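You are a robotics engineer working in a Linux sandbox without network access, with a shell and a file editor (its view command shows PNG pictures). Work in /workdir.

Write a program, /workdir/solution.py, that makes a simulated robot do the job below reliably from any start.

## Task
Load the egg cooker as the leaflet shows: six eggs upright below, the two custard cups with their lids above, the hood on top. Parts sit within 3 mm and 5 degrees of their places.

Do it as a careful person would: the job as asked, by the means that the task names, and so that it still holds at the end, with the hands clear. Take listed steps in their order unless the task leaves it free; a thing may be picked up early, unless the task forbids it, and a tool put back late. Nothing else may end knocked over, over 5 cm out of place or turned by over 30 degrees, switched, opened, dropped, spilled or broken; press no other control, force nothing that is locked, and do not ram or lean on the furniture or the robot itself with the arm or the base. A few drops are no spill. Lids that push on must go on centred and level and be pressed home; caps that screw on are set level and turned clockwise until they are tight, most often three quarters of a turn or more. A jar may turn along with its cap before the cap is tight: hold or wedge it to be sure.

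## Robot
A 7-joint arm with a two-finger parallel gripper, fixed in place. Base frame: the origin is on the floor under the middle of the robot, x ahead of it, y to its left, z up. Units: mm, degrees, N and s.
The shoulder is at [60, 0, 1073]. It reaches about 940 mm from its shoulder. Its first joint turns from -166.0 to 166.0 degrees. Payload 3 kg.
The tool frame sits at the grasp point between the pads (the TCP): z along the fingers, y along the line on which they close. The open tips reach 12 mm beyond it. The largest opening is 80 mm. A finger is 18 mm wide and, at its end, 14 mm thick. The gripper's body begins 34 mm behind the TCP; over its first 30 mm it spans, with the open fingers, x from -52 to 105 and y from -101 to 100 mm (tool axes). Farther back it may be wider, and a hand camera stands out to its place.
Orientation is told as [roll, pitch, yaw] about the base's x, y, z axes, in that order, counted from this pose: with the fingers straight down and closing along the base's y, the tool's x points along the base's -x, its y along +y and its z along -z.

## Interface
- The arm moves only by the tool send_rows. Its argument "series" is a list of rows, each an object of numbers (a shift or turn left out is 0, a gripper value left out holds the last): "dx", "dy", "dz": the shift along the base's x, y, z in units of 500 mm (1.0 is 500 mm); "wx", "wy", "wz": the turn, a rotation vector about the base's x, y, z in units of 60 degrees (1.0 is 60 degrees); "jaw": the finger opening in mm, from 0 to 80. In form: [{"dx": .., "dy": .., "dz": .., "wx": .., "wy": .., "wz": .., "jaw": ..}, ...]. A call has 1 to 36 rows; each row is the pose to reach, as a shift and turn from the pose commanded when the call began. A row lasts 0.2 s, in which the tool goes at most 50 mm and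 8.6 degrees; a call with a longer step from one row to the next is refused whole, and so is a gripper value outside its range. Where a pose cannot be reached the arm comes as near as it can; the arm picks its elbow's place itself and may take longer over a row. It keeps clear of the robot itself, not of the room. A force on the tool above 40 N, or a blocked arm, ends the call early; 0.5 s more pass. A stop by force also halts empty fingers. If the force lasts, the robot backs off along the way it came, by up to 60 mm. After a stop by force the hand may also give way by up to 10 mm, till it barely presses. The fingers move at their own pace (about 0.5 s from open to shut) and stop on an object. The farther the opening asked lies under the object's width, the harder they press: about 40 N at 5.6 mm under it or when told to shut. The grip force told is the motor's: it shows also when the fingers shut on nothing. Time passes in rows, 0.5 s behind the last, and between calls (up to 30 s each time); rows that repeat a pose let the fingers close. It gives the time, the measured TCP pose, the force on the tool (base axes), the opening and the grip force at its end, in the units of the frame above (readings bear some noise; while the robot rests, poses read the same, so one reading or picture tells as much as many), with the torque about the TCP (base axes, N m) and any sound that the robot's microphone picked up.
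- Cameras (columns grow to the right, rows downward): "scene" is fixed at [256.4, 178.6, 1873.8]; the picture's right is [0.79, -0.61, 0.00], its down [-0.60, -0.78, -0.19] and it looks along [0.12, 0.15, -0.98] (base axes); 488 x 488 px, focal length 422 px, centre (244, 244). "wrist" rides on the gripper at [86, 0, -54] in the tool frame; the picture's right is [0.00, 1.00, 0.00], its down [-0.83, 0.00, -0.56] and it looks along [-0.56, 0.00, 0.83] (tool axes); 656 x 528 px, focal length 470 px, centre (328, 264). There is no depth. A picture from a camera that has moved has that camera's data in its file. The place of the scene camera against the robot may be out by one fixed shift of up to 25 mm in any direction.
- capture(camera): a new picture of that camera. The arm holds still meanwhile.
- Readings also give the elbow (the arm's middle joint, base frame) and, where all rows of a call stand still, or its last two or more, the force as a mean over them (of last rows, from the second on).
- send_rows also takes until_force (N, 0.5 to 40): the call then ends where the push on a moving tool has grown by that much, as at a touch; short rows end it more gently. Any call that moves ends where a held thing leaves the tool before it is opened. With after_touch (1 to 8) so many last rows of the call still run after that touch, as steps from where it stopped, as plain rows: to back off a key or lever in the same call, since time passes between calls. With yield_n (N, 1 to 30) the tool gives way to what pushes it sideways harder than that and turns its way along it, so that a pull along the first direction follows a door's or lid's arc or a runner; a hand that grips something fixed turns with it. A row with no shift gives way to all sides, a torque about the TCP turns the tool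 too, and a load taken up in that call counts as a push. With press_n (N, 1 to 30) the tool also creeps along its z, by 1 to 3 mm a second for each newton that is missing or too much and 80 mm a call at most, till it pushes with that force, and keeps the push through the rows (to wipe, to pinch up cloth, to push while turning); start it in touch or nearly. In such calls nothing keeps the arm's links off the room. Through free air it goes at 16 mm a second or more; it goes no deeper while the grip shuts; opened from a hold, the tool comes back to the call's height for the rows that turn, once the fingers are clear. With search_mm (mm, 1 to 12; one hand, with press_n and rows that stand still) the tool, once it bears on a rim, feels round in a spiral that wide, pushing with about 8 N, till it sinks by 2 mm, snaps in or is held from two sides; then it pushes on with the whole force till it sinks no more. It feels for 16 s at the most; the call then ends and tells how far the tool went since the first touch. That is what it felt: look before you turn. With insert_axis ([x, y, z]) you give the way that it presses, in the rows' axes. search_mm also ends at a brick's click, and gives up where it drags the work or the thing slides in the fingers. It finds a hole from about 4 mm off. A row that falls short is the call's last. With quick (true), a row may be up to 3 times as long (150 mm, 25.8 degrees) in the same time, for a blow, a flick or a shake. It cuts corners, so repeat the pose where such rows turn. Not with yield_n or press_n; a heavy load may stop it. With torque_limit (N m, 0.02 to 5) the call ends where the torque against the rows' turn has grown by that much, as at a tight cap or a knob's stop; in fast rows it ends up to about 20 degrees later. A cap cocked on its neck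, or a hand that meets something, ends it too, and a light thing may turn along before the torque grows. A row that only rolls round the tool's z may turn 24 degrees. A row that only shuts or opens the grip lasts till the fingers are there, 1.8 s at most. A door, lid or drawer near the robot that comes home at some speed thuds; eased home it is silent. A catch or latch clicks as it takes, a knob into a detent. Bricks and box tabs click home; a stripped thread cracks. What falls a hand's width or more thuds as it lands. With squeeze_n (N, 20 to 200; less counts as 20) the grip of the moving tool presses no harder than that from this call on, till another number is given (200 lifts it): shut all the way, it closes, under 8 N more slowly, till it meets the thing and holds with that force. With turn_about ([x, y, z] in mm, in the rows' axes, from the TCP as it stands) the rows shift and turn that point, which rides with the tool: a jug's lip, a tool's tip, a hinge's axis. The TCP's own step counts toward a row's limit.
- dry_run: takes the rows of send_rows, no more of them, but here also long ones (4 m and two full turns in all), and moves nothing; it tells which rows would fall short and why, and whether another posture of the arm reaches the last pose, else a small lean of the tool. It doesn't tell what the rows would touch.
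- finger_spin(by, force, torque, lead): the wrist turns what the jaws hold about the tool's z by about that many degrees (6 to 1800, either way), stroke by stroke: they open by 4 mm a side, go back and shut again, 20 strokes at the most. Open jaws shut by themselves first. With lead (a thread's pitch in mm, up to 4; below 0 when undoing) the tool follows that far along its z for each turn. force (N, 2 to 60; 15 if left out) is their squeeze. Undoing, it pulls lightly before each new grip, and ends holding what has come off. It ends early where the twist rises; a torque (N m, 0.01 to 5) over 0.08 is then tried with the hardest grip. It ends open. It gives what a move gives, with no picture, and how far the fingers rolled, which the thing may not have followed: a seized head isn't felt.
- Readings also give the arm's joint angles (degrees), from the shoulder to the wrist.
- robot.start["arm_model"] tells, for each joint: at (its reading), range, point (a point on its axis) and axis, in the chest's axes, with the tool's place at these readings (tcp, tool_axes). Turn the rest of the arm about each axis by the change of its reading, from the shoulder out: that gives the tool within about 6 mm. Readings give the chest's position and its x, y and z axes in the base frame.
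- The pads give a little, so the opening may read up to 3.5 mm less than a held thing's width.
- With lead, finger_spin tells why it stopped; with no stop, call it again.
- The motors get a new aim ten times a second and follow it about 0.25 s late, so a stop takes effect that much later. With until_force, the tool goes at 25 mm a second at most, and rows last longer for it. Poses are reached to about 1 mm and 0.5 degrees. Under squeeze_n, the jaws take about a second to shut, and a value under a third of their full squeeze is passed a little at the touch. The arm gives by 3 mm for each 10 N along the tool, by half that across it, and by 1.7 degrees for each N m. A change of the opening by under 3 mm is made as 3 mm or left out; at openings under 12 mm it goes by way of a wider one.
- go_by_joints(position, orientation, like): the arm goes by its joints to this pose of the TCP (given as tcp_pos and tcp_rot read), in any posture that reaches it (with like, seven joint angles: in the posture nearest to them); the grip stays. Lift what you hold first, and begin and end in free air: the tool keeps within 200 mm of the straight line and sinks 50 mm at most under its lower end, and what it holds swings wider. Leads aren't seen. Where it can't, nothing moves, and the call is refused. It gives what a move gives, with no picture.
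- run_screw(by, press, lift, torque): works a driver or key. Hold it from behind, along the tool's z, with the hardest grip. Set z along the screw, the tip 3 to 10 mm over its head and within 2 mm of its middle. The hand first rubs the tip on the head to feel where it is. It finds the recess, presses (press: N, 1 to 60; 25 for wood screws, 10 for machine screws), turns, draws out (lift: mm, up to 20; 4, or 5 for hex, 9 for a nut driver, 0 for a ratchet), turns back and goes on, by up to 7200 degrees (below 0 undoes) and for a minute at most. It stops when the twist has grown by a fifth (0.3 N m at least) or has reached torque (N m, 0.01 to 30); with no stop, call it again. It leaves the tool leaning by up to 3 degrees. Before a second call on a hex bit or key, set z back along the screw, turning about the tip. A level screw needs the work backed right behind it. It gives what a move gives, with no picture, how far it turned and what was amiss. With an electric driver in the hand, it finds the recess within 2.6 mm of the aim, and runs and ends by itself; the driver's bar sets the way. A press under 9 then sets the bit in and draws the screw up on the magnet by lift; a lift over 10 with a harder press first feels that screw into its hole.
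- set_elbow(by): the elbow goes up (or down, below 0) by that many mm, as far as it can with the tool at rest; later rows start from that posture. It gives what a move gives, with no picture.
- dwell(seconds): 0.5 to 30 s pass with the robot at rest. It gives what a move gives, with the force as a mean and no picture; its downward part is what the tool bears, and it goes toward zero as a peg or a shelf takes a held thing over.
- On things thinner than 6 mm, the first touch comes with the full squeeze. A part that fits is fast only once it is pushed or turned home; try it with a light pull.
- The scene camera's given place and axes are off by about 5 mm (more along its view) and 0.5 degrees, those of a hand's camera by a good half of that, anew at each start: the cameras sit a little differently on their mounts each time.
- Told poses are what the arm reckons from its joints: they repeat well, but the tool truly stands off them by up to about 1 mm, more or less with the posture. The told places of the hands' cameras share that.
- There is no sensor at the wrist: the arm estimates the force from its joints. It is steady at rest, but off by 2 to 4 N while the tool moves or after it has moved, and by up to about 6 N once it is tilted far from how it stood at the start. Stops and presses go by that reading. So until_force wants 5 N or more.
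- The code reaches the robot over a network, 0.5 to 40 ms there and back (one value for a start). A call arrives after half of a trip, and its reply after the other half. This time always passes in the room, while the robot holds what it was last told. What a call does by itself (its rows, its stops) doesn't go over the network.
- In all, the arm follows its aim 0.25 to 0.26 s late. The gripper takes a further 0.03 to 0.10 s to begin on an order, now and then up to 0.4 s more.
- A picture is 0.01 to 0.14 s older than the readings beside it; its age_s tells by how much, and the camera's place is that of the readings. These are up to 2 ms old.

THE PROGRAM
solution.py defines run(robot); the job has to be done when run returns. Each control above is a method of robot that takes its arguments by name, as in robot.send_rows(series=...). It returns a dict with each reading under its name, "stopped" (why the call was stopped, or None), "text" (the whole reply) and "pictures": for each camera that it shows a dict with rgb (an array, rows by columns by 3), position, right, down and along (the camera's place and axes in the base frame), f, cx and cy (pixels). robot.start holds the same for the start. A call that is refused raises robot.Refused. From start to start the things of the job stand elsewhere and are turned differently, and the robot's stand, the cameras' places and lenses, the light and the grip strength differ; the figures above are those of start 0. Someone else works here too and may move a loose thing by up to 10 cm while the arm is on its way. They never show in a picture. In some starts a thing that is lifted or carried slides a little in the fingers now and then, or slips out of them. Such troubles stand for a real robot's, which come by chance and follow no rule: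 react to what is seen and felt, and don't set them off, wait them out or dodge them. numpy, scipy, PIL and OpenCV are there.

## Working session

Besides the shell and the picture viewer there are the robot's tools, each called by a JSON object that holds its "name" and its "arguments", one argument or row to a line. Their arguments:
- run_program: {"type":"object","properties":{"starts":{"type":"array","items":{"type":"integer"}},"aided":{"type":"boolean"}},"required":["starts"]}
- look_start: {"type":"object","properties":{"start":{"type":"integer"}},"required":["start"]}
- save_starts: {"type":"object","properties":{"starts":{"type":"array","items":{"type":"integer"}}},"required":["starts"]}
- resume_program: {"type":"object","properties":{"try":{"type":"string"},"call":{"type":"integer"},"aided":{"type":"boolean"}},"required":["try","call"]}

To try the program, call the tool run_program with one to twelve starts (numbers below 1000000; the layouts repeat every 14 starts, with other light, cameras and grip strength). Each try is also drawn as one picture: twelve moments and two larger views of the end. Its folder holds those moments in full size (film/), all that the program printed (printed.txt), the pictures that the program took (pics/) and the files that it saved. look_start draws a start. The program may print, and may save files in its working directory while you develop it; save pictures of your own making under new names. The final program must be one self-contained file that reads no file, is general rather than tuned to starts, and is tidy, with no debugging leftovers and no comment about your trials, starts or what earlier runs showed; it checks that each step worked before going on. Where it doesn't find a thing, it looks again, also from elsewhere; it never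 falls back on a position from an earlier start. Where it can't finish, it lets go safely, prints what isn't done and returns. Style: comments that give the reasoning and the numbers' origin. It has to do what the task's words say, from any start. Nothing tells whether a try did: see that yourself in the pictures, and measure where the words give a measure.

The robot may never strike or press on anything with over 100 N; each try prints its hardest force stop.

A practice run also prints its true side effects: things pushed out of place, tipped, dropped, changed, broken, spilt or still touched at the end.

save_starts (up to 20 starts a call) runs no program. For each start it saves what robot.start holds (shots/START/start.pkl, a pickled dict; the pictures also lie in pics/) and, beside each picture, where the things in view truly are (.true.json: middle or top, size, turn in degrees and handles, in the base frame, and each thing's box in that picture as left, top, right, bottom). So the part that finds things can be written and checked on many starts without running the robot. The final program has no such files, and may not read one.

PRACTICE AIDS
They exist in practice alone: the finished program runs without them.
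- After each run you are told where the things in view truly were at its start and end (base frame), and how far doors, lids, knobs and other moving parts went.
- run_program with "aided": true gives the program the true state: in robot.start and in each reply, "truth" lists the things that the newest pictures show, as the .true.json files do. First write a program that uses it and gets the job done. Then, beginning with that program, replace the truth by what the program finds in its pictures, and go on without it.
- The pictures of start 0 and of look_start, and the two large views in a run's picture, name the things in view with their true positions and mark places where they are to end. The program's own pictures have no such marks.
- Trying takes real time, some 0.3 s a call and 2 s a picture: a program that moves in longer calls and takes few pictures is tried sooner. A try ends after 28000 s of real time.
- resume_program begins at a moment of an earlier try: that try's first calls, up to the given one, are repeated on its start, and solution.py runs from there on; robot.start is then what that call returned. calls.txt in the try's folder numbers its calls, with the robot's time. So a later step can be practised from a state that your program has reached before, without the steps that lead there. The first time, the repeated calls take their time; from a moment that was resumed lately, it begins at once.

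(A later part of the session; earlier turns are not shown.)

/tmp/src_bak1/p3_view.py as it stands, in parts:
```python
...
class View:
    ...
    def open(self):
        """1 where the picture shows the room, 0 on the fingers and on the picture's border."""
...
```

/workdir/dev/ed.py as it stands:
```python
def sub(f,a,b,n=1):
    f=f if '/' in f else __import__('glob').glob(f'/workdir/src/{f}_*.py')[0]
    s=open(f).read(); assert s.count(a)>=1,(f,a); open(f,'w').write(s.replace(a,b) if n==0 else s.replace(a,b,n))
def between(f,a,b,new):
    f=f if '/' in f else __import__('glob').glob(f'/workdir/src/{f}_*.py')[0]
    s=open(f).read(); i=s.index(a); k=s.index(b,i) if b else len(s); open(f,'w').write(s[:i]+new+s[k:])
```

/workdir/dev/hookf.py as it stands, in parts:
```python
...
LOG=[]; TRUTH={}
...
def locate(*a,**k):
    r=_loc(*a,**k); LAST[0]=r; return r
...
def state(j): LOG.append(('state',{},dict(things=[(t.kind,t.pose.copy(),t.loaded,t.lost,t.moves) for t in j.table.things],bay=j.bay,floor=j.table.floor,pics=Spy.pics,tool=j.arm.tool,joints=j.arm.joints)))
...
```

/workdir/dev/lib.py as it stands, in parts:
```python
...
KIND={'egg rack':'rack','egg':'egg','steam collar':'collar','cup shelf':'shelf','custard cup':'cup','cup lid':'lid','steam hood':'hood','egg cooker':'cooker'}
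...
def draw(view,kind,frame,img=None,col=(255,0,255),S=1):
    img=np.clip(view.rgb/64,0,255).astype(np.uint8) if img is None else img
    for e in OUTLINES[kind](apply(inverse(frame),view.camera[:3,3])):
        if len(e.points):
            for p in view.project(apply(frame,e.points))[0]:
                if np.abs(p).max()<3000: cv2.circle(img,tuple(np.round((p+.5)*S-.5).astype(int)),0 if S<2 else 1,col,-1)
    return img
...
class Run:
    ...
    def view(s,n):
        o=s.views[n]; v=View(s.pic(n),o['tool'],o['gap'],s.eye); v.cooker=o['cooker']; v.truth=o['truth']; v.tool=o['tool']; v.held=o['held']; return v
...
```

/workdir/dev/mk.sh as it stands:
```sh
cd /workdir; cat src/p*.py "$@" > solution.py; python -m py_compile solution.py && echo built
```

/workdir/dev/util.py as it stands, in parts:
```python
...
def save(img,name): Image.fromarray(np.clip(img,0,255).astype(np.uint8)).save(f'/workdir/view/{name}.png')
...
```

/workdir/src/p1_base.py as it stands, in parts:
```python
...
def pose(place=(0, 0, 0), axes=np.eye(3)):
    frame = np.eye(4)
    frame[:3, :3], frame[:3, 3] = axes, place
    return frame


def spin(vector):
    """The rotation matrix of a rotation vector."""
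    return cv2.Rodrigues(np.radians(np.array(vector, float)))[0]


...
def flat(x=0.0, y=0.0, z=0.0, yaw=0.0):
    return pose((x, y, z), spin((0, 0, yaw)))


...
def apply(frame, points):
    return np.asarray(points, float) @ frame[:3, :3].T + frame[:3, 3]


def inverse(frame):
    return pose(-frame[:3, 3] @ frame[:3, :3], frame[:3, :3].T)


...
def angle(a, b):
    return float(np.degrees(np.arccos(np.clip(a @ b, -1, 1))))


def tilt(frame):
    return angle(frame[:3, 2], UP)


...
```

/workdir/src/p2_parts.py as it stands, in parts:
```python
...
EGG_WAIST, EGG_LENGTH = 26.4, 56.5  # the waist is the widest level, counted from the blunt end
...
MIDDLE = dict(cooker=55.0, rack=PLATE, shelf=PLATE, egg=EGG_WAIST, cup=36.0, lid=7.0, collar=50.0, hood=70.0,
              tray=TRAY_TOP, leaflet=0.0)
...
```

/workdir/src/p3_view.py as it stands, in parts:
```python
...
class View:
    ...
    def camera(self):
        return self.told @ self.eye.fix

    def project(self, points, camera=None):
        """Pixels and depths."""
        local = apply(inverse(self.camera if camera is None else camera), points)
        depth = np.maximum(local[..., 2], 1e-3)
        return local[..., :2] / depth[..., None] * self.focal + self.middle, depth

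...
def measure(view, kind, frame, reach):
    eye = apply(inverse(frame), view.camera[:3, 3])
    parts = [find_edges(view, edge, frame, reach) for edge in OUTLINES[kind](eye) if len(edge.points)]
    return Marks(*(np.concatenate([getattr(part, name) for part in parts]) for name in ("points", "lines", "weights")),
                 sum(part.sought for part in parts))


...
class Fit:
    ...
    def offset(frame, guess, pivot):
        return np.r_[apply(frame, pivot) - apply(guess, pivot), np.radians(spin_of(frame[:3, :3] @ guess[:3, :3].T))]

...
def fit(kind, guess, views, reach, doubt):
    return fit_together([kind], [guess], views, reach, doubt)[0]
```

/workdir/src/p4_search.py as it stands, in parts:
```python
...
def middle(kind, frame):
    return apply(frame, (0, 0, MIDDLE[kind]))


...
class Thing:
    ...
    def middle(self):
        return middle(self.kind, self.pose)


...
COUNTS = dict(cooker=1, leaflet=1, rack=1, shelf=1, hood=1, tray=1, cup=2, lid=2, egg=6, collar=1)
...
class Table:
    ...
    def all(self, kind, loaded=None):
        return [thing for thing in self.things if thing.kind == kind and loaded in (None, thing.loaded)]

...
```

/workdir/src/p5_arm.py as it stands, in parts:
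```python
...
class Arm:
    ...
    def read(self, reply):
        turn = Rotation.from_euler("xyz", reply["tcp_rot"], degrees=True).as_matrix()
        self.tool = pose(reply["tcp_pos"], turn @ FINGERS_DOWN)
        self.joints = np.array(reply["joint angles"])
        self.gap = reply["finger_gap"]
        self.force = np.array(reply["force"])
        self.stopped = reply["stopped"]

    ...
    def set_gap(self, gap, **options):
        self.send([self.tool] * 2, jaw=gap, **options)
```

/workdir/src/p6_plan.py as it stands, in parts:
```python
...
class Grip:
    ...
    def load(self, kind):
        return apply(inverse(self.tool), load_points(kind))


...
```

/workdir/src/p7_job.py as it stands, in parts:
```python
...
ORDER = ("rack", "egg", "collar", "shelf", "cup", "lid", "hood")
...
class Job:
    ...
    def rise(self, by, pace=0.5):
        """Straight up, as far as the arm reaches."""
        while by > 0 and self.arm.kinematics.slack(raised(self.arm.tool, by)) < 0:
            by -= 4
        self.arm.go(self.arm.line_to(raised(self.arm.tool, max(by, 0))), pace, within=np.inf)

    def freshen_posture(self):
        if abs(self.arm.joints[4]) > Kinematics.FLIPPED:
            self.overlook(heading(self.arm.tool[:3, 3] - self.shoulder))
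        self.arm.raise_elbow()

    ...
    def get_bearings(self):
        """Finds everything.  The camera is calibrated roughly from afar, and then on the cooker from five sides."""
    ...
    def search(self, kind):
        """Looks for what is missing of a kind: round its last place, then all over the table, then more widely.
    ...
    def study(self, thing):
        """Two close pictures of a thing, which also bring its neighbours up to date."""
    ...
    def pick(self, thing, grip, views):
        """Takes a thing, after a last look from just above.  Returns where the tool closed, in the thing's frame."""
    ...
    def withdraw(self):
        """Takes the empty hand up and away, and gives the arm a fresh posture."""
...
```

View /workdir/runs/020_start211/film.png

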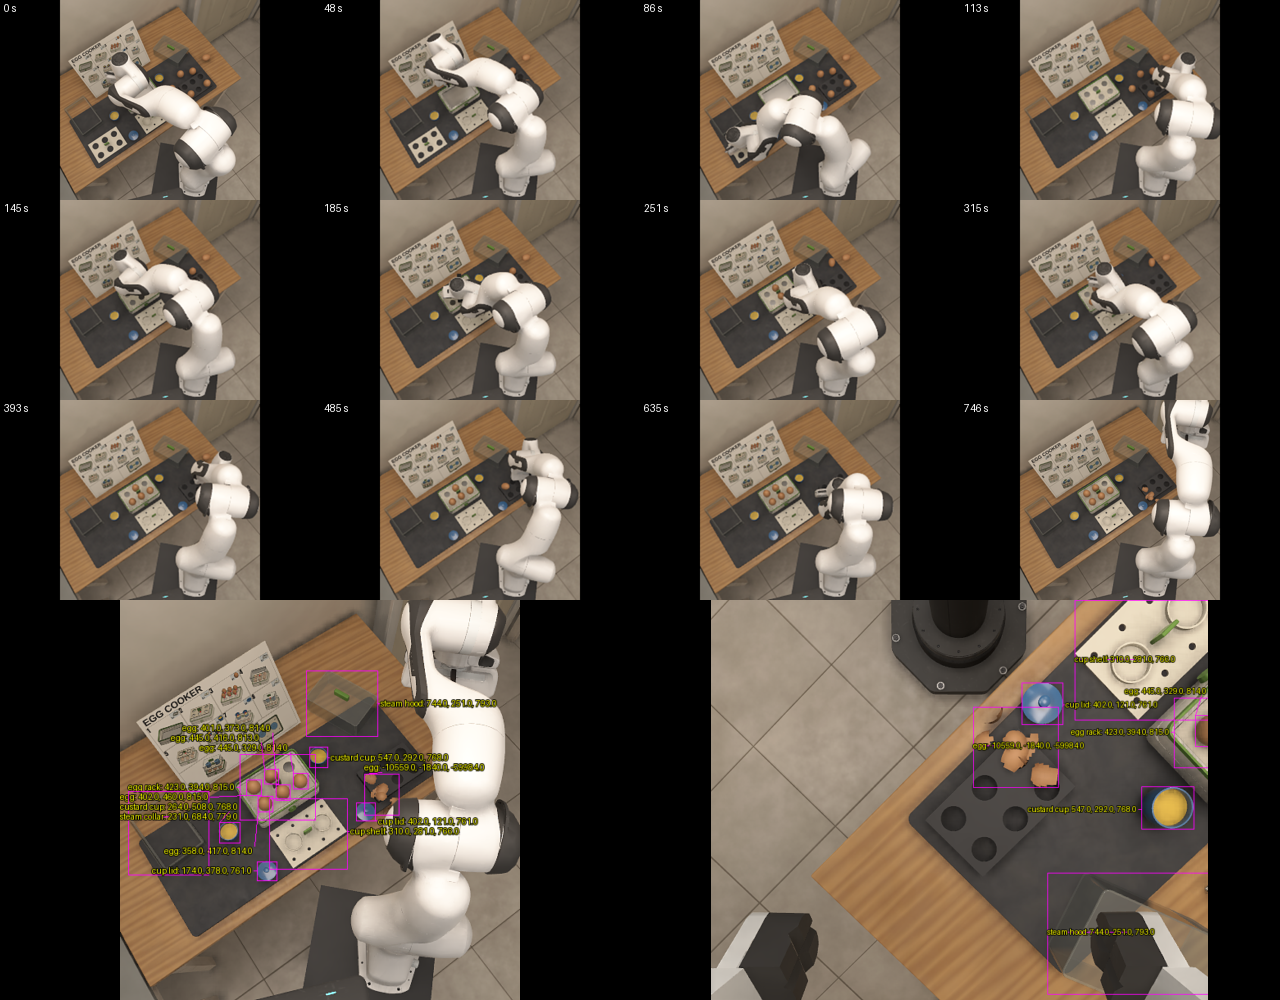

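```bash
cd /workdir && cat > dev/t2.py <<'E'
from lib import *
R=Run(sys.argv[1]); n=0; lo,hi=int(sys.argv[2]),int(sys.argv[3])
for l in R.log:
    if l[0] in('state','view'): continue
    n+=1
    if lo<=n<=hi and l[0]!='capture':
        r=l[2]; k={a:b for a,b in l[1].items() if a!='series'}
        print(n,l[0],len(l[1].get('series',[])),k,l[1].get('series',[{}])[-1].get('jaw'),'t %.1f'%r['clock'],r['tcp_pos'],'F',r['force'],'gap',r['finger_gap'],'gf',r['finger_force'],(r['stopped'] or '')[:70],[ (a,r[a]) for a in r if 'sound' in a or 'heard' in a])
print([l for l in R.log if l[0]=='send_rows' and 'left' in (l[2]['stopped'] or '')][-1][2]['text'])
E
cd dev; python t2.py 020_start211 152 160 | head -9; python t2.py 020_start211 287 297
```

```text
152 send_rows 2 {'squeeze_n': 20} 0.0 t 342.1 [752.3, 18.6, 769.1] F [-0.4, -2.3, -2.3] gap 41.5 gf 16.8  []
153 send_rows 6 {} None t 343.9 [751.9, 18.0, 781.0] F [1.4, -1.0, -3.6] gap 41.5 gf 16.9  []
154 send_rows 23 {} None t 345.4 [751.5, 18.4, 841.9] F [1.2, -0.9, -2.9] gap 27.9 gf 0.0 stopped in row 6: the held thing left the tool; the commanded pose is  []
155 send_rows 2 {} 0.0 t 346.3 [751.4, 18.3, 841.9] F [1.8, -1.2, -3.6] gap 3.1 gf 0.2  []
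156 send_rows 6 {} None t 348.0 [751.9, 18.3, 853.9] F [-0.1, -1.0, -4.2] gap 0.0 gf 0.2  []
157 send_rows 5 {} None t 349.5 [751.6, 18.3, 824.2] F [1.4, -3.6, 0.0] gap 0.0 gf 0.1  []
158 send_rows 10 {'until_force': 10.0} None t 351.8 [752.4, 19.6, 796.7] F [1.4, -0.9, -1.8] gap 0.0 gf 0.1 stopped in row 9: the force on the tool changed by as much as was aske []
159 send_rows 2 {} 52.74135466266833 t 353.1 [752.6, 19.2, 796.8] F [1.2, -1.0, -2.5] gap 53.0 gf 0.0  []
160 send_rows 7 {} None t 355.1 [751.9, 18.8, 856.9] F [-1.5, -1.6, -2.9] gap 53.0 gf 0.1  []
287 send_rows 15 {'until_force': 12.0} None t 633.8 [472.9, 83.1, 785.3] F [-1.5, 0.1, 0.2] gap 52.0 gf 0.1  []
288 send_rows 2 {'squeeze_n': 20} 0.0 t 635.3 [472.9, 83.2, 785.4] F [-1.6, 0.1, 0.1] gap 41.1 gf 19.8  []
289 send_rows 6 {} None t 637.1 [472.9, 82.6, 797.5] F [0.3, -0.5, -1.1] gap 41.1 gf 19.7  []
290 send_rows 22 {} None t 638.6 [472.8, 82.9, 889.2] F [-0.2, -1.1, -2.4] gap 30.9 gf 0.0 stopped in row 6: the held thing left the tool; the commanded pose is  [('heard', 'crash')]
291 send_rows 2 {} 0.0 t 639.5 [472.7, 82.8, 889.5] F [0.9, -0.5, -1.5] gap 7.8 gf 0.2  []
292 send_rows 6 {} None t 641.2 [472.8, 82.8, 901.1] F [1.5, -1.1, -2.1] gap 0.0 gf 0.0  []
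293 send_rows 7 {} None t 643.1 [473.0, 83.6, 839.8] F [0.6, -1.1, -0.4] gap 0.0 gf 0.0  []
294 send_rows 10 {'until_force': 10.0} None t 645.6 [473.4, 82.5, 798.8] F [1.3, 0.8, -0.4] gap 0.0 gf 0.3  []
295 send_rows 19 {'until_force': 7.0} None t 648.9 [473.1, 83.1, 789.4] F [0.9, -1.0, -0.4] gap 0.0 gf 0.1 stopped in row 14: the force on the tool changed by as much as was ask []
296 send_rows 2 {} 52.74135466266833 t 650.2 [473.2, 83.1, 789.4] F [0.8, -1.1, -0.4] gap 52.7 gf 0.0  []
297 send_rows 7 {} None t 652.1 [472.3, 82.8, 850.0] F [0.4, -0.9, -1.8] gap 52.7 gf 0.0  []
clock: 638.6
tcp_pos: [472.8, 82.9, 889.2]
tcp_rot: [-0.2, -10.4, 14.7]
force: [-0.2, -1.1, -2.4]
moment: [0.18, -0.01, 0.0]
finger_gap: 30.9
finger_force: 0.0
joint angles: [-22.3, -3.9, 35.5, 158.9, 9.6, 14.0, -10.5]
elbow: [120.0, 26.9, 1393.0]
joints allow a turn about the tool's z of: [170.0, -200.0]
chest position: [-0.1, 0.1, 1073.0]
chest axes: [[1.0, 0.0, 0.0], [0.0, 1.0, 0.0], [0.0, 0.0, 1.0]]
heard: crash
stopped in row 6: the held thing left the tool; the commanded pose is now the measured one
```

```bash
cd /workdir && cat > dev/drop.py <<'E'

# ---- experiment: from what height does an egg break?
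def _run(robot):
    job=Job(robot); job.get_bearings()
    for egg in list(job.table.all('egg'))[:4]:
        for h in (55,65,75,85,95,110):
            try:
                egg.moves=0
                views=job.study(egg); job.freshen_posture()
                plan=job.plan(egg,[[egg.pose]])
                if not plan: break
                job.pick(egg,plan[0],views); z=egg.middle[2]; t=tilt(egg.pose)
                job.rise(h,.3); n=len(LOG); job.arm.set_gap(80); job.held=None; robot.dwell(seconds=1)
                heard=[l[2].get('heard') for l in LOG[n:] if l[2].get('heard')]
                print('egg from z %.0f tilt %.0f dropped %d'%(z,t,h),heard)
                job.rise(40)
                if any('crash' in x for x in heard): break
                egg.lost=True; job.search('egg')
            except Trouble as e:
                print(e); job.withdraw()
                if egg.lost: job.search('egg')
E
cat dev/hook.py dev/drop.py > dev/hookf.py && sh dev/mk.sh dev/hookf.py
cat > dev/t3.py <<'E'
from lib import *
R=Run('020_start211')
for ns in ((61,62),(68,69),(68,69,70)):
    V=[R.view(n) for n in ns]
    T=[t for t in V[0].truth if t['name']=='egg' and abs(t['centre'][0]-562)<10 and abs(t['centre'][1]+4)<10]; print(T)
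    st=R.state(69); e=[t[1] for t in st['things'] if t[0]=='egg' and abs(t[1][0,3]-562)<30 and abs(t[1][1,3]+4)<30][0]
    for g in (e,e@pose((0,0,EGG_LENGTH),spin((180,0,0)))):
        r=fit('egg',g,V,5.,(5,5,2.5,30,30,30)); print(ns,'%.1f %.2f'%(tilt(r.pose),r.score),middle('egg',r.pose),r.agree/r.sought)
ims=[]
for n in (61,62,68,69):
    v=R.view(n); im=draw(v,'egg',r.pose); c=v.project(middle('egg',r.pose))[0].astype(int); ims.append(cv2.resize(im[max(c[1]-90,0):c[1]+90,c[0]-90:c[0]+90],(300,300)))
Image.fromarray(np.hstack(ims)).save('/tmp/o.png')
E
cd dev && python t3.py
```

```text
built
[{'name': 'egg', 'centre': [561.0, -5.0, 782.0], 'size': [43.0, 43.0, 56.0], 'yaw': -151.0, 'tilt': 31, 'foot_top_z': [745.0, 819.0]}]
(61, 62) 148.4 0.89 [561.08  -4.93 781.38] [0.8  0.97]
(61, 62) 31.8 0.92 [561.21  -4.88 781.11] [0.87 0.97]
[{'name': 'egg', 'centre': [561.0, -5.0, 782.0], 'size': [43.0, 43.0, 56.0], 'yaw': -151.0, 'tilt': 31, 'foot_top_z': [745.0, 819.0]}]
(68, 69) 149.0 0.90 [561.29  -4.8  781.06] [0.9 0.9]
(68, 69) 31.1 0.92 [561.41  -4.75 780.81] [0.92 0.93]
[{'name': 'egg', 'centre': [561.0, -5.0, 782.0], 'size': [43.0, 43.0, 56.0], 'yaw': -151.0, 'tilt': 31, 'foot_top_z': [745.0, 819.0]}]
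(68, 69, 70) 149.5 0.86 [561.44  -4.78 780.9 ] [0.85 0.85 0.87]
(68, 69, 70) 30.3 0.83 [561.59  -4.72 780.52] [0.82 0.84 0.82]
```

{"name": "run_program", "arguments": {
  "starts": [214,215,218],
  "aided": true
}}

```text
start 214: the program ran to its end; ended at 394 s after 192 calls; force stops 0; side effects: es egg2 broken; es egg3 broken; es egg4 broken; es egg5 broken; picture: runs/021_start214/film.png
truly, at the start (base frame, mm): egg rack middle [204.0, 550.0, 769.0], turned -45.0 degrees; egg middle [741.0, -25.0, 762.0], turned 178.0 degrees; egg middle [627.0, 163.0, 782.0], turned -45.0 degrees; egg middle [627.0, 76.0, 782.0], turned -45.0 degrees; egg middle [695.0, 243.0, 776.0], turned -125.0 degrees; egg middle [518.0, 141.0, 776.0], turned 113.0 degrees; egg middle [715.0, 76.0, 782.0], turned -45.0 degrees; steam collar middle [319.0, 757.0, 778.0], turned -43.0 degrees; cup shelf middle [416.0, 317.0, 766.0], turned -45.0 degrees; custard cup middle [426.0, 554.0, 768.0], turned -45.0 degrees; cup lid middle [344.0, 474.0, 761.0], turned -55.0 degrees; custard cup middle [732.0, 343.0, 768.0], turned 140.0 degrees; cup lid middle [557.0, 232.0, 761.0], turned -45.0 degrees; steam hood middle [858.0, 161.0, 792.0], turned 92.0 degrees; black work board middle [486.0, 387.0, 752.0], turned -45.0 degrees; egg cooker middle [526.0, 427.0, 778.0], turned -45.0 degrees
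truly, at the end (base frame, mm): egg rack middle [204.0, 550.0, 769.0], turned -45.0 degrees; egg middle [741.0, -25.0, 762.0], turned 178.0 degrees; egg middle [627.0, 163.0, 782.0], turned -45.0 degrees; egg middle [-9732.0, -2509.0, -59974.0], turned -51.0 degrees; egg middle [-10430.0, -1803.0, -59972.0], turned -125.0 degrees; egg middle [-11136.0, -1089.0, -59973.0], turned 114.0 degrees; egg middle [719.0, 72.0, 781.0], turned -19.0 degrees; steam collar middle [319.0, 757.0, 778.0], turned -43.0 degrees; cup shelf middle [416.0, 317.0, 766.0], turned -45.0 degrees; custard cup middle [426.0, 554.0, 768.0], turned -45.0 degrees; cup lid middle [344.0, 474.0, 761.0], turned -55.0 degrees; custard cup middle [732.0, 343.0, 768.0], turned 140.0 degrees; cup lid middle [557.0, 232.0, 761.0], turned -45.0 degrees; steam hood middle [858.0, 161.0, 792.0], turned 92.0 degrees; black work board middle [486.0, 387.0, 752.0], turned -45.0 degrees; egg cooker middle [526.0, 427.0, 778.0], turned -45.0 degrees
egg from z 782 tilt 1 dropped 55 []
egg from z 782 tilt 16 dropped 65 []
egg from z 783 tilt 16 dropped 75 ['crash']
egg from z 776 tilt 0 dropped 55 ['crash']
egg from z 776 tilt 0 dropped 55 ['crash']
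egg from z 782 tilt 1 dropped 55 []
egg from z 781 tilt 61 dropped 65 []
egg from z 781 tilt 60 dropped 75 []
egg from z 781 tilt 60 dropped 85 []
egg from z 781 tilt 58 dropped 95 ['crash']

start 215: the program ran to its end; ended at 547 s after 247 calls; force stops 0; side effects: es egg0 broken; es egg3 broken; es egg5 broken; picture: runs/021_start215/film.png
truly, at the start (base frame, mm): egg rack middle [239.0, 585.0, 769.0], turned -45.0 degrees; egg middle [619.0, 155.0, 781.0], turned -45.0 degrees; egg middle [663.0, 199.0, 781.0], turned -45.0 degrees; egg middle [663.0, 111.0, 781.0], turned -45.0 degrees; egg middle [706.0, 155.0, 781.0], turned -45.0 degrees; egg middle [706.0, 67.0, 781.0], turned -45.0 degrees; egg middle [661.0, 312.0, 776.0], turned 36.0 degrees; steam collar middle [367.0, 743.0, 779.0], turned -112.0 degrees; cup shelf middle [451.0, 352.0, 766.0], turned -45.0 degrees; custard cup middle [424.0, 581.0, 768.0], turned -154.0 degrees; cup lid middle [321.0, 450.0, 761.0], turned -3.0 degrees; custard cup middle [855.0, 146.0, 768.0], turned -42.0 degrees; cup lid middle [559.0, 239.0, 761.0], turned 57.0 degrees; steam hood middle [829.0, 291.0, 793.0], turned 47.0 degrees
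truly, at the end (base frame, mm): egg rack middle [239.0, 585.0, 769.0], turned -45.0 degrees; egg middle [-8273.0, -3888.0, -59972.0], turned -48.0 degrees; egg middle [663.0, 199.0, 782.0], turned -45.0 degrees; egg middle [663.0, 111.0, 782.0], turned -45.0 degrees; egg middle [-10394.0, -1768.0, -59972.0], turned -45.0 degrees; egg middle [706.0, 67.0, 782.0], turned -45.0 degrees; egg middle [-11811.0, -355.0, -59972.0], turned 35.0 degrees; steam collar middle [367.0, 743.0, 779.0], turned -112.0 degrees; cup shelf middle [451.0, 352.0, 766.0], turned -45.0 degrees; custard cup middle [424.0, 581.0, 768.0], turned -154.0 degrees; cup lid middle [321.0, 450.0, 761.0], turned -3.0 degrees; custard cup middle [855.0, 146.0, 768.0], turned -42.0 degrees; cup lid middle [559.0, 239.0, 761.0], turned 57.0 degrees; steam hood middle [829.0, 291.0, 793.0], turned 47.0 degrees; black work board middle [522.0, 423.0, 752.0], turned -45.0 degrees; egg cooker middle [561.0, 462.0, 778.0], turned -45.0 degrees
egg from z 776 tilt 0 dropped 55 ['crash']
egg from z 782 tilt 1 dropped 55 []
egg from z 782 tilt 1 dropped 65 []
egg from z 782 tilt 3 dropped 75 []
egg from z 782 tilt 2 dropped 85 ['crash']
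the hand touched something on its way down to the egg
the hand touched something on its way down to the egg
the hand touched something on its way down to the egg
the hand touched something on its way down to the egg
the hand touched something on its way down to the egg
the hand touched something on its way down to the egg
egg from z 782 tilt 0 dropped 55 []
egg from z 782 tilt 1 dropped 65 []
egg from z 782 tilt 1 dropped 75 []
egg from z 782 tilt 1 dropped 85 ['crash']

start 218: the program ran to its end; ended at 540 s after 258 calls; force stops 0; side effects: es egg0 broken; es egg2 broken; es egg4 broken; es egg5 broken; picture: runs/021_start218/film.png
truly, at the start (base frame, mm): egg rack middle [133.0, 621.0, 769.0], turned -45.0 degrees; egg middle [513.0, 190.0, 782.0], turned -45.0 degrees; egg middle [650.0, 4.0, 762.0], turned 36.0 degrees; egg middle [556.0, 146.0, 782.0], turned -45.0 degrees; egg middle [724.0, 96.0, 762.0], turned -139.0 degrees; egg middle [600.0, 103.0, 782.0], turned -45.0 degrees; egg middle [529.0, 304.0, 776.0], turned -162.0 degrees; steam collar middle [219.0, 813.0, 779.0], turned 116.0 degrees; cup shelf middle [345.0, 387.0, 766.0], turned -45.0 degrees; custard cup middle [368.0, 638.0, 768.0], turned 102.0 degrees; cup lid middle [286.0, 540.0, 761.0], turned 45.0 degrees; custard cup middle [582.0, 398.0, 768.0], turned -45.0 degrees; cup lid middle [474.0, 251.0, 761.0], turned 28.0 degrees; steam hood middle [763.0, 325.0, 793.0], turned -88.0 degrees; black work board middle [416.0, 458.0, 752.0], turned -45.0 degrees; egg cooker middle [455.0, 498.0, 778.0], turned -45.0 degrees
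truly, at the end (base frame, mm): egg rack middle [133.0, 621.0, 769.0], turned -45.0 degrees; egg middle [510.0, 193.0, 781.0], turned -63.0 degrees; egg middle [649.0, 5.0, 761.0], turned 26.0 degrees; egg middle [-9793.0, -2438.0, -59972.0], turned -45.0 degrees; egg middle [724.0, 96.0, 762.0], turned -139.0 degrees; egg middle [-11209.0, -1050.0, -59986.0], turned -28.0 degrees; egg middle [-11888.0, -312.0, -60004.0], turned -46.0 degrees; steam collar middle [219.0, 813.0, 779.0], turned 116.0 degrees; cup shelf middle [345.0, 387.0, 766.0], turned -45.0 degrees; custard cup middle [368.0, 638.0, 768.0], turned 103.0 degrees; cup lid middle [286.0, 540.0, 761.0], turned 45.0 degrees; custard cup middle [582.0, 398.0, 768.0], turned -45.0 degrees; cup lid middle [475.0, 251.0, 761.0], turned 28.0 degrees; steam hood middle [763.0, 325.0, 793.0], turned -88.0 degrees; black work board middle [416.0, 458.0, 752.0], turned -45.0 degrees; egg cooker middle [455.0, 498.0, 778.0], turned -45.0 degrees
egg from z 781 tilt 1 dropped 55 []
egg from z 781 tilt 0 dropped 65 []
egg from z 782 tilt 8 dropped 75 []
egg from z 781 tilt 3 dropped 85 ['crash']
the egg was moved
the egg was moved
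egg from z 771 tilt 98 dropped 75 []
egg from z 771 tilt 97 dropped 85 ['crash']
egg from z 782 tilt 1 dropped 55 []
egg from z 781 tilt 1 dropped 65 []
egg from z 782 tilt 3 dropped 75 []
the hand touched something on its way down to the egg
egg from z 780 tilt 62 dropped 95 ['crash']
egg from z 781 tilt 1 dropped 55 []
egg from z 781 tilt 42 dropped 65 ['crash']
```

View /tmp/o.png

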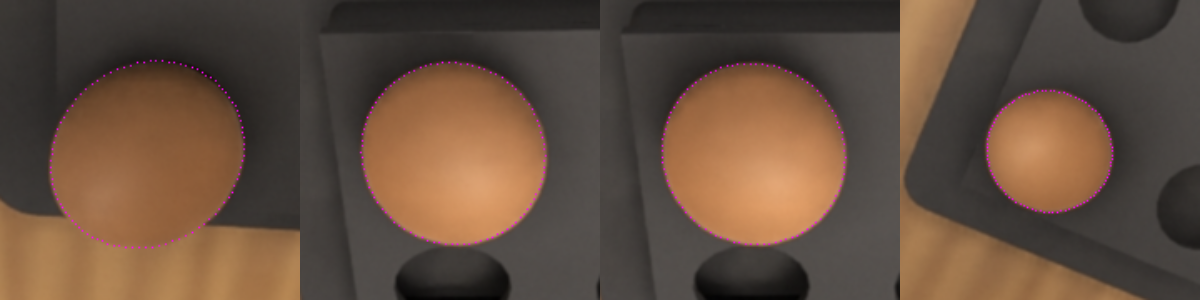

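```bash
cd /workdir && cat > dev/drop.py <<'E'

# ---- experiment: from what height does an egg break?
def _run(robot):
    job=Job(robot); job.get_bearings()
    for egg in [e for e in job.table.all('egg') if e.middle[2]<778][:3]:
        for h in (30,37,44,50,56):
            try:
                egg.moves=0
                views=job.study(egg); job.freshen_posture()
                plan=job.plan(egg,[[egg.pose]])
                if not plan: break
                job.pick(egg,plan[0],views); z=egg.middle[2]; t=tilt(egg.pose)
                job.rise(h,.3); n=len(LOG); job.arm.set_gap(80); job.held=None; robot.dwell(seconds=1)
                heard=[l[2].get('heard') for l in LOG[n:] if l[2].get('heard')]
                print('egg from z %.0f tilt %.0f dropped %d'%(z,t,h),heard)
                job.rise(40)
                if any('crash' in x for x in heard): job.table.things.remove(egg); COUNTS['egg']-=1; break
            except Trouble as e:
                print(e); job.withdraw()
                if egg.lost: job.search('egg')
E
cat dev/hook.py dev/drop.py > dev/hookf.py && sh dev/mk.sh dev/hookf.py
cat > dev/m2.py <<'E'
from lib import *
# when were things moved by the other person, and what was the program doing?
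for run in ('013_start1','017_start168','017_start171','017_start179','017_start180','018_start201','018_start202','018_start204','019_start209','020_start211','020_start212','020_start213','020_start216','020_start170'):
    d='/workdir/runs/'+run; L=pickle.load(open(d+'/log.pkl','rb'))['log']; V=[l[2] for l in L if l[0]=='view']
    notes=open(d+'/notes.txt').read().split('\n')
    ev=[x[:60] for x in notes if 'was moved' in x or 'missed' in x]
    known=[]; out=[]
    for v in V:
        for t in v['truth']:
            if t['name'] in KIND and t['name']!='egg cooker':
                c=np.array(t['centre'])
                k=[x for x in known if x[0]==t['name'] and np.linalg.norm(x[1]-c)<12]
                if k: k[0][2]=v['n']
                else:
                    known.append([t['name'],c,v['n']])
                    if v['n']>16 and c[2]<800 and not(t['name']=='egg' and 779<c[2]<784):
                        near=[x for x in known[:-1] if x[0]==t['name'] and np.linalg.norm(x[1]-c)<115]
                        out.append(f"{t['name']} new at p{v['n']} (old seen {[(x[2],int(np.linalg.norm(x[1]-c))) for x in near]})")
    print(run,out[:2],ev[:2])
E
cd dev && python m2.py | cut -c1-300
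```

```text
built
013_start1 ['cup shelf new at p24 (old seen [(23, 26), (20, 38), (12, 32)])', 'cup shelf new at p29 (old seen [(23, 38), (20, 26), (12, 30), (28, 28)])'] ['[103|p25] TROUBLE in study the shelf was moved']
017_start168 ['cup shelf new at p79 (old seen [(78, 30)])', 'cup lid new at p105 (old seen [(104, 13)])'] ['[290|p79] TROUBLE in pick the shelf was moved', '[297|p81] TROUBLE in study the shelf was moved']
017_start171 [] ['[142|p44] TROUBLE in pick the egg was moved']
017_start179 ['custard cup new at p74 (old seen [(73, 64)])'] ['[267|p74] TROUBLE in pick the cup was moved', '[294|p81] TROUBLE in study the cup was moved']
017_start180 ['egg new at p37 (old seen [(36, 64)])'] ['[117|p38] TROUBLE in study the egg was moved']
018_start201 ['cup lid new at p104 (old seen [(103, 88)])'] ['[375|p103] TROUBLE in pick the fingers missed the lid']
018_start202 ['custard cup new at p90 (old seen [(89, 91)])'] ['[324|p89] TROUBLE in pick the fingers missed the cup', '[351|p96] TROUBLE in study the cup was moved']
018_start204 ['custard cup new at p92 (old seen [(91, 93)])'] ['[332|p91] TROUBLE in pick the fingers missed the cup', '[359|p98] TROUBLE in study the cup was moved']
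019_start209 ['cup lid new at p113 (old seen [(112, 91)])', 'steam hood new at p133 (old seen [])'] ['[414|p112] TROUBLE in pick the fingers missed the lid']
020_start211 ['egg new at p34 (old seen [(34, 102), (33, 64), (29, 113)])', 'egg new at p81 (old seen [])'] ['[99|p34] TROUBLE in pick the egg was moved']
020_start212 ['egg new at p34 (old seen [(24, 68), (33, 66)])'] ['[100|p34] TROUBLE in pick the egg was moved', '[166|p51] TROUBLE in study the egg was moved']
020_start213 ['cup shelf new at p74 (old seen [(73, 31)])'] ['[259|p74] TROUBLE in pick the shelf was moved', '[266|p76] TROUBLE in study the shelf was moved']
020_start216 ['steam collar new at p66 (old seen [(65, 70)])'] ['[223|p66] TROUBLE in pick the fingers missed the collar', '[230|p68] TROUBLE in study the collar was moved']
020_start170 ['egg new at p29 (old seen [(29, 93), (28, 66)])'] ['[78|p29] TROUBLE in pick the egg was moved']
```

{"name": "run_program", "arguments": {
  "starts": [209,210],
  "aided": true
}}

```text
start 209: the program ran to its end; ended at 250 s after 121 calls; force stops 0; side effects: es egg2 broken; es egg5 broken; picture: runs/022_start209/film.png
truly, at the start (base frame, mm): egg rack middle [129.0, 757.0, 769.0], turned -41.0 degrees; egg middle [725.0, 155.0, 776.0], turned -104.0 degrees; egg middle [495.0, 303.0, 776.0], turned -173.0 degrees; egg middle [605.0, 419.0, 776.0], turned -44.0 degrees; egg middle [671.0, 261.0, 782.0], turned -45.0 degrees; egg middle [689.0, 344.0, 776.0], turned 91.0 degrees; egg middle [770.0, 250.0, 776.0], turned 126.0 degrees; steam collar middle [324.0, 812.0, 779.0], turned -45.0 degrees; cup shelf middle [402.0, 449.0, 766.0], turned 140.0 degrees; custard cup middle [426.0, 695.0, 768.0], turned -45.0 degrees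; cup lid middle [346.0, 630.0, 761.0], turned -50.0 degrees; custard cup middle [653.0, 469.0, 768.0], turned -45.0 degrees; cup lid middle [557.0, 373.0, 761.0], turned -45.0 degrees; steam hood middle [832.0, 430.0, 793.0], turned -123.0 degrees
truly, at the end (base frame, mm): egg rack middle [129.0, 757.0, 769.0], turned -41.0 degrees; egg middle [725.0, 155.0, 776.0], turned -104.0 degrees; egg middle [495.0, 303.0, 776.0], turned -173.0 degrees; egg middle [-9740.0, -2347.0, -59998.0], turned 8.0 degrees; egg middle [671.0, 261.0, 782.0], turned -45.0 degrees; egg middle [729.0, 353.0, 769.0], turned 67.0 degrees; egg middle [-11858.0, -225.0, -60010.0], turned -66.0 degrees; steam collar middle [324.0, 812.0, 779.0], turned -45.0 degrees; cup shelf middle [402.0, 449.0, 766.0], turned 140.0 degrees; custard cup middle [426.0, 695.0, 768.0], turned -45.0 degrees; cup lid middle [346.0, 630.0, 761.0], turned -50.0 degrees; custard cup middle [653.0, 469.0, 768.0], turned -45.0 degrees; cup lid middle [557.0, 373.0, 761.0], turned -45.0 degrees; steam hood middle [832.0, 430.0, 793.0], turned -123.0 degrees; egg cooker middle [526.0, 569.0, 778.0], turned -45.0 degrees; black work board middle [486.0, 529.0, 752.0], turned -45.0 degrees
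the egg was moved
the egg was moved
egg from z 771 tilt 85 dropped 44 ['crash']
egg from z 776 tilt 0 dropped 30 []
egg from z 776 tilt 0 dropped 37 []
the egg was moved
egg from z 771 tilt 109 dropped 50 ['crash']
the egg was moved

start 210: the program ran to its end; ended at 336 s after 165 calls; force stops 0; side effects: es egg0 broken; es egg2 broken; es egg3 broken; picture: runs/022_start210/film.png
truly, at the start (base frame, mm): egg rack middle [53.0, 583.0, 769.0], turned 142.0 degrees; egg middle [390.0, 185.0, 776.0], turned 98.0 degrees; egg middle [521.0, 199.0, 782.0], turned -45.0 degrees; egg middle [745.0, 99.0, 762.0], turned -3.0 degrees; egg middle [608.0, 375.0, 776.0], turned 108.0 degrees; egg middle [570.0, 6.0, 776.0], turned 46.0 degrees; egg middle [609.0, 111.0, 782.0], turned -45.0 degrees; steam collar middle [233.0, 784.0, 778.0], turned 175.0 degrees; cup shelf middle [310.0, 352.0, 766.0], turned -45.0 degrees; custard cup middle [320.0, 589.0, 768.0], turned -45.0 degrees; cup lid middle [153.0, 403.0, 760.0], turned -122.0 degrees; custard cup middle [510.0, 323.0, 768.0], turned -24.0 degrees; cup lid middle [453.0, 242.0, 761.0], turned 52.0 degrees; steam hood middle [742.0, 289.0, 793.0], turned 29.0 degrees; black work board middle [380.0, 423.0, 752.0], turned -45.0 degrees; egg cooker middle [420.0, 462.0, 778.0], turned -45.0 degrees
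truly, at the end (base frame, mm): egg rack middle [53.0, 583.0, 769.0], turned 142.0 degrees; egg middle [-9831.0, -2503.0, -59998.0], turned -3.0 degrees; egg middle [-10536.0, -1767.0, -59972.0], turned 107.0 degrees; egg middle [570.0, 6.0, 776.0], turned 46.0 degrees; steam collar middle [233.0, 784.0, 778.0], turned 175.0 degrees; cup shelf middle [310.0, 352.0, 766.0], turned -45.0 degrees; custard cup middle [320.0, 589.0, 768.0], turned -45.0 degrees; cup lid middle [153.0, 403.0, 760.0], turned -122.0 degrees; custard cup middle [510.0, 323.0, 768.0], turned -24.0 degrees; steam hood middle [742.0, 289.0, 793.0], turned 29.0 degrees
egg from z 776 tilt 0 dropped 30 []
egg from z 776 tilt 0 dropped 37 []
egg from z 776 tilt 0 dropped 44 ['crash']
egg from z 776 tilt 0 dropped 30 []
egg from z 776 tilt 0 dropped 37 []
the egg was moved
egg from z 772 tilt 109 dropped 50 ['crash']
egg from z 763 tilt 87 dropped 30 []
egg from z 763 tilt 87 dropped 37 []
egg from z 763 tilt 87 dropped 44 ['crash']
```

```bash
cd /workdir && cat > dev/t3.py <<'E'
from lib import *
R=Run('020_start211')
for st in R.states:
    e=[t[1] for t in st['things'] if t[0]=='egg' and abs(middle('egg',t[1])[0]-562)<30 and abs(middle('egg',t[1])[1]+4)<30]
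    if st['pics']>55 and e: print(st['pics'],'%.0f'%tilt(e[0]),end='; '); 
    if st['pics']==67: g=e[0]
_fit=fit
def fit(*a):
    r=_fit(*a); print('  from %.0f -> %.0f score %.2f'%(tilt(a[1]),tilt(r.pose),r.score),r.sought); return r
locate('egg',g,[R.view(68),R.view(69)],5.)
print(); g=[t[1] for t in R.state(60)['things'] if t[0]=='egg' and abs(middle('egg',t[1])[0]-562)<30 and abs(middle('egg',t[1])[1]+4)<30][0]
E
cd dev && python t3.py
```

```text
57 84; 59 85; 62 32; 64 31; 67 31; 69 149; 
```

```bash
cd /workdir/dev && sed -i 's/^locate(/import lib; lib.fit=fit\nlocate(/' t3.py && python t3.py
```

```text
57 84; 59 85; 62 32; 64 31; 67 31; 69 149;   from 31 -> 31 score 0.42 [96 96]
  from 0 -> 31 score 0.74 [96 96]
  from 90 -> 149 score 0.94 [96 96]
  from 90 -> 147 score 0.34 [96 96]
  from 90 -> 124 score 0.30 [96 96]
  from 31 -> 31 score 0.81 [96 96]
```

```bash
cd /workdir && cp -r src src_v20 && cat > dev/ev.py <<'E'
# replays the two-view measurements of logged runs and compares with the truth
import sys,re
import os; os.environ['OMP_NUM_THREADS']='1'; os.environ['OPENBLAS_NUM_THREADS']='1'
from util import *
import lib; from lib import *
if len(sys.argv)>2:
    for f in sorted(glob.glob(f'/workdir/{sys.argv[2]}/p*.py')): exec(compile(open(f).read(),f,'exec'),lib.__dict__)
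    from lib import *
import time
cv2.setNumThreads(1)
SIZE=dict(rack=42,egg=56,collar=63,shelf=36,cup=40,lid=26,hood=91)
rows=[]; t0=time.process_time(); rng=np.random.default_rng(0)
for d in sorted(glob.glob('/workdir/runs/'+sys.argv[1])):
    R=Run(os.path.basename(d)); done=set()
    for line in open(d+'/notes.txt'):
        m=re.match(r'\[\d+\|p(\d+)\] +(study|check) (\w+)',line)
        if not m or (int(m[1]),m[3]) in done: continue
        n,kind=int(m[1]),m[3]; done.add((n,kind)); V=[R.view(n-1),R.view(n)]
        aim=V[1].camera; st=[s for s in R.states if s['pics']>=n][0]
        th=min([t for t in st['things'] if t[0]==kind],key=lambda t:np.linalg.norm(V[0].project(middle(kind,t[1]))[0]-V[0].middle))
        c=apply(th[1],(0,0,SIZE[kind]/2)); T=[t for t in V[1].truth+V[0].truth if KIND.get(t['name'])==kind and np.linalg.norm(c-t['centre'])<12]
        if not T: continue
        g=flat(*rng.normal(0,1,3))@th[1]
        if kind=='egg' and abs(tilt(g)-T[0]['tilt'])>60: g=g@pose((0,0,EGG_LENGTH),spin((180,0,0)))
        r=locate(kind,g,V,5.); e=apply(r.pose,(0,0,SIZE[kind]/2))-T[0]['centre']
        rows.append((kind,np.hypot(*e[:2]),e[2],abs(tilt(r.pose)-T[0]['tilt']),r.score,T[0]['tilt'],os.path.basename(d),n))
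        if kind=='egg' and T[0]['tilt']>20:
            f=locate(kind,g@pose((0,0,EGG_LENGTH),spin((180,0,0))),V,5.)
            rows.append(('eggflip',0,0,angle(f.pose[:3,2],r.pose[:3,2]),f.score,T[0]['tilt'],os.path.basename(d),n))
for k in (*ORDER,'eggflip'):
    A=np.array([r[1:5] for r in rows if r[0]==k])
    print(k,len(A),'xy',np.percentile(A[:,0],[50,95,100]),'z',np.percentile(A[:,1],[0,50,100]),'tilt',np.percentile(A[:,2],[50,95,100]),'score',np.percentile(A[:,3],[0,5,50]))
print([(r[0],r[5],round(r[3]),round(r[4],2),r[6],r[7]) for r in rows if r[3]>5]); print('cpu',time.process_time()-t0)
E
cat > dev/e24.py <<'E'
from ed import *
between('p3','    eye, frames = views[0].eye, list(guesses)','\n\ndef fit(kind','''    eye, frames = views[0].eye, list(guesses)
    pivots = [(0, 0, MIDDLE[kind]) for kind in kinds]
    slips = np.zeros((len(views), 3))
    stiffness = 1 / np.r_[np.full(3, 4.0), np.radians(np.full(3, 0.4)), np.full(slips.size, 0.3),
                          np.tile(np.r_[doubt[:3], np.radians(doubt[3:])], len(kinds))] ** 2
    first_part = 6 + slips.size
    free = slice(0 if calibrate else 6, None)
    for span in [reach, *(span for span in (12.0, 8.0, 5.0, 3.0, 2.0) if span <= reach), 1.2, 1.2]:
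        found, equations = [], []
        for part, index in np.ndindex(len(kinds), len(views)):
            view, marks = views[index], measure(views[index], kinds[part], frames[part], span)
            points = apply(frames[part], marks.points)
            local = apply(inverse(view.camera), points) + slips[index]
            slope = marks.lines / local[:, 2:]
            shift = slope @ view.camera[:3, :3].T
            rows = np.zeros((len(points), len(stiffness)))
            rows[:, np.r_[0:6, 6 + 3 * index + np.arange(3), first_part + 6 * part + np.arange(6)]] = np.hstack(
                [-slope, np.cross(slope, local), slope, shift, np.cross(points - apply(frames[part], pivots[part]), shift)])
            found.append(marks)
            equations.append((rows, (slope * local).sum(axis=1), marks.weights, view.focal / local[:, 2]))
        rows, misses, strengths, pixels_per_mm = map(np.concatenate, zip(*equations))
        drift = np.r_[offset(eye.fix, pose(), (0, 0, 0)), slips.ravel(), *map(offset, frames, guesses, pivots)]
        change = np.zeros(len(stiffness))
        for _ in range(4):  # edges that miss by much belong to something else, and count for less each time
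            weights = strengths / (1 + ((misses + rows @ change) / np.maximum(0.3 * span * pixels_per_mm, 0.6)) ** 2) ** 2
            system = np.diag(stiffness) + rows.T @ (rows * weights[:, None])
            pull = -stiffness * drift - rows.T @ (weights * misses)
            change[free] = np.linalg.solve(system[free, free], pull[free])
        eye.fix = eye.fix @ pose(change[:3], spin(np.degrees(change[3:6])))
        slips += change[6:first_part].reshape(-1, 3)
        for part, step in enumerate(change[first_part:].reshape(-1, 6)):
            centre, turn = apply(frames[part], pivots[part]), spin(np.degrees(step[3:]))
            frames[part] = pose(centre + step[:3] - turn @ centre, turn) @ frames[part]
    agree = [strengths @ np.exp(-0.5 * ((misses + rows @ change) / np.maximum(0.35 * pixels_per_mm, 0.7)) ** 2)
             for rows, misses, strengths, pixels_per_mm in equations]
    counts = np.reshape([agree, [marks.sought for marks in found]], (2, len(kinds), len(views)))
    return list(map(Fit, frames, *counts))
''')
between('p3','\n    def misses(self, part_in_camera)','\n\ndef find_edges','')
E
cd dev && python e24.py && grep -n "misses(" ../src/*.py; (timeout 550 python ev.py '020_start21[0-4]' src_v20 > /tmp/old.txt &) ; timeout 550 python ev.py '020_start21[0-4]' > /tmp/new.txt; sleep 20; cat /tmp/old.txt /tmp/new.txt
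```

```text
rack 10 xy [1.1  1.57 1.72] z [-0.37  0.42  1.63] tilt [0.18 0.29 0.3 ] score [0.47 0.48 0.76]
egg 75 xy [0.91 1.51 2.23] z [-0.95  0.75  2.35] tilt [  0.6    1.76 179.61] score [0.59 0.77 0.92]
collar 8 xy [1.31 1.63 1.63] z [1.22 1.96 3.38] tilt [0.34 0.95 0.98] score [0.4  0.41 0.56]
shelf 9 xy [0.96 1.4  1.52] z [0.3  0.84 1.9 ] tilt [0.14 0.24 0.26] score [0.6  0.61 0.84]
cup 16 xy [1.18 1.52 1.53] z [-0.3   1.18  2.3 ] tilt [0.61 0.87 0.92] score [0.57 0.57 0.63]
lid 16 xy [0.99 1.49 1.5 ] z [-0.16  1.41  2.27] tilt [0.77 1.55 1.55] score [0.67 0.69 0.75]
hood 10 xy [1.37 1.72 1.88] z [-0.73  0.56  1.99] tilt [0.2  0.48 0.49] score [0.69 0.71 0.77]
eggflip 22 xy [0. 0. 0.] z [0. 0. 0.] tilt [  0.17   1.55 178.38] score [0.58 0.73 0.93]
[('egg', 0, 180, np.float64(0.89), '020_start210', 28), ('eggflip', 42, 178, np.float64(0.95), '020_start212', 68)]
cpu 20.785087279
rack 10 xy [1.1  1.57 1.72] z [-0.37  0.41  1.62] tilt [0.18 0.29 0.3 ] score [0.47 0.48 0.76]
egg 75 xy [0.91 1.52 2.28] z [-0.96  0.73  2.51] tilt [0.58 1.56 2.39] score [0.58 0.77 0.94]
collar 8 xy [1.32 1.63 1.63] z [1.22 1.96 3.39] tilt [0.34 0.95 0.99] score [0.41 0.41 0.56]
shelf 9 xy [0.96 1.4  1.52] z [0.3  0.85 1.9 ] tilt [0.14 0.24 0.26] score [0.6  0.61 0.84]
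cup 16 xy [1.11 1.51 1.52] z [-0.3   1.09  2.3 ] tilt [0.62 0.84 0.85] score [0.57 0.57 0.63]
lid 16 xy [1.1  1.55 1.58] z [-0.12  1.12  2.02] tilt [0.95 1.9  2.09] score [0.66 0.69 0.73]
hood 10 xy [1.36 1.72 1.88] z [-0.73  0.56  1.99] tilt [0.2  0.47 0.48] score [0.69 0.71 0.77]
eggflip 22 xy [0. 0. 0.] z [0. 0. 0.] tilt [ 0.1  28.11 32.48] score [0.56 0.57 0.95]
[('eggflip', 90, 20, np.float64(0.56), '020_start211', 46), ('eggflip', 98, 12, np.float64(0.57), '020_start211', 54), ('eggflip', 84, 32, np.float64(0.63), '020_start211', 59), ('eggflip', 93, 29, np.float64(0.58), '020_start213', 43)]
cpu 16.654939645000002
```

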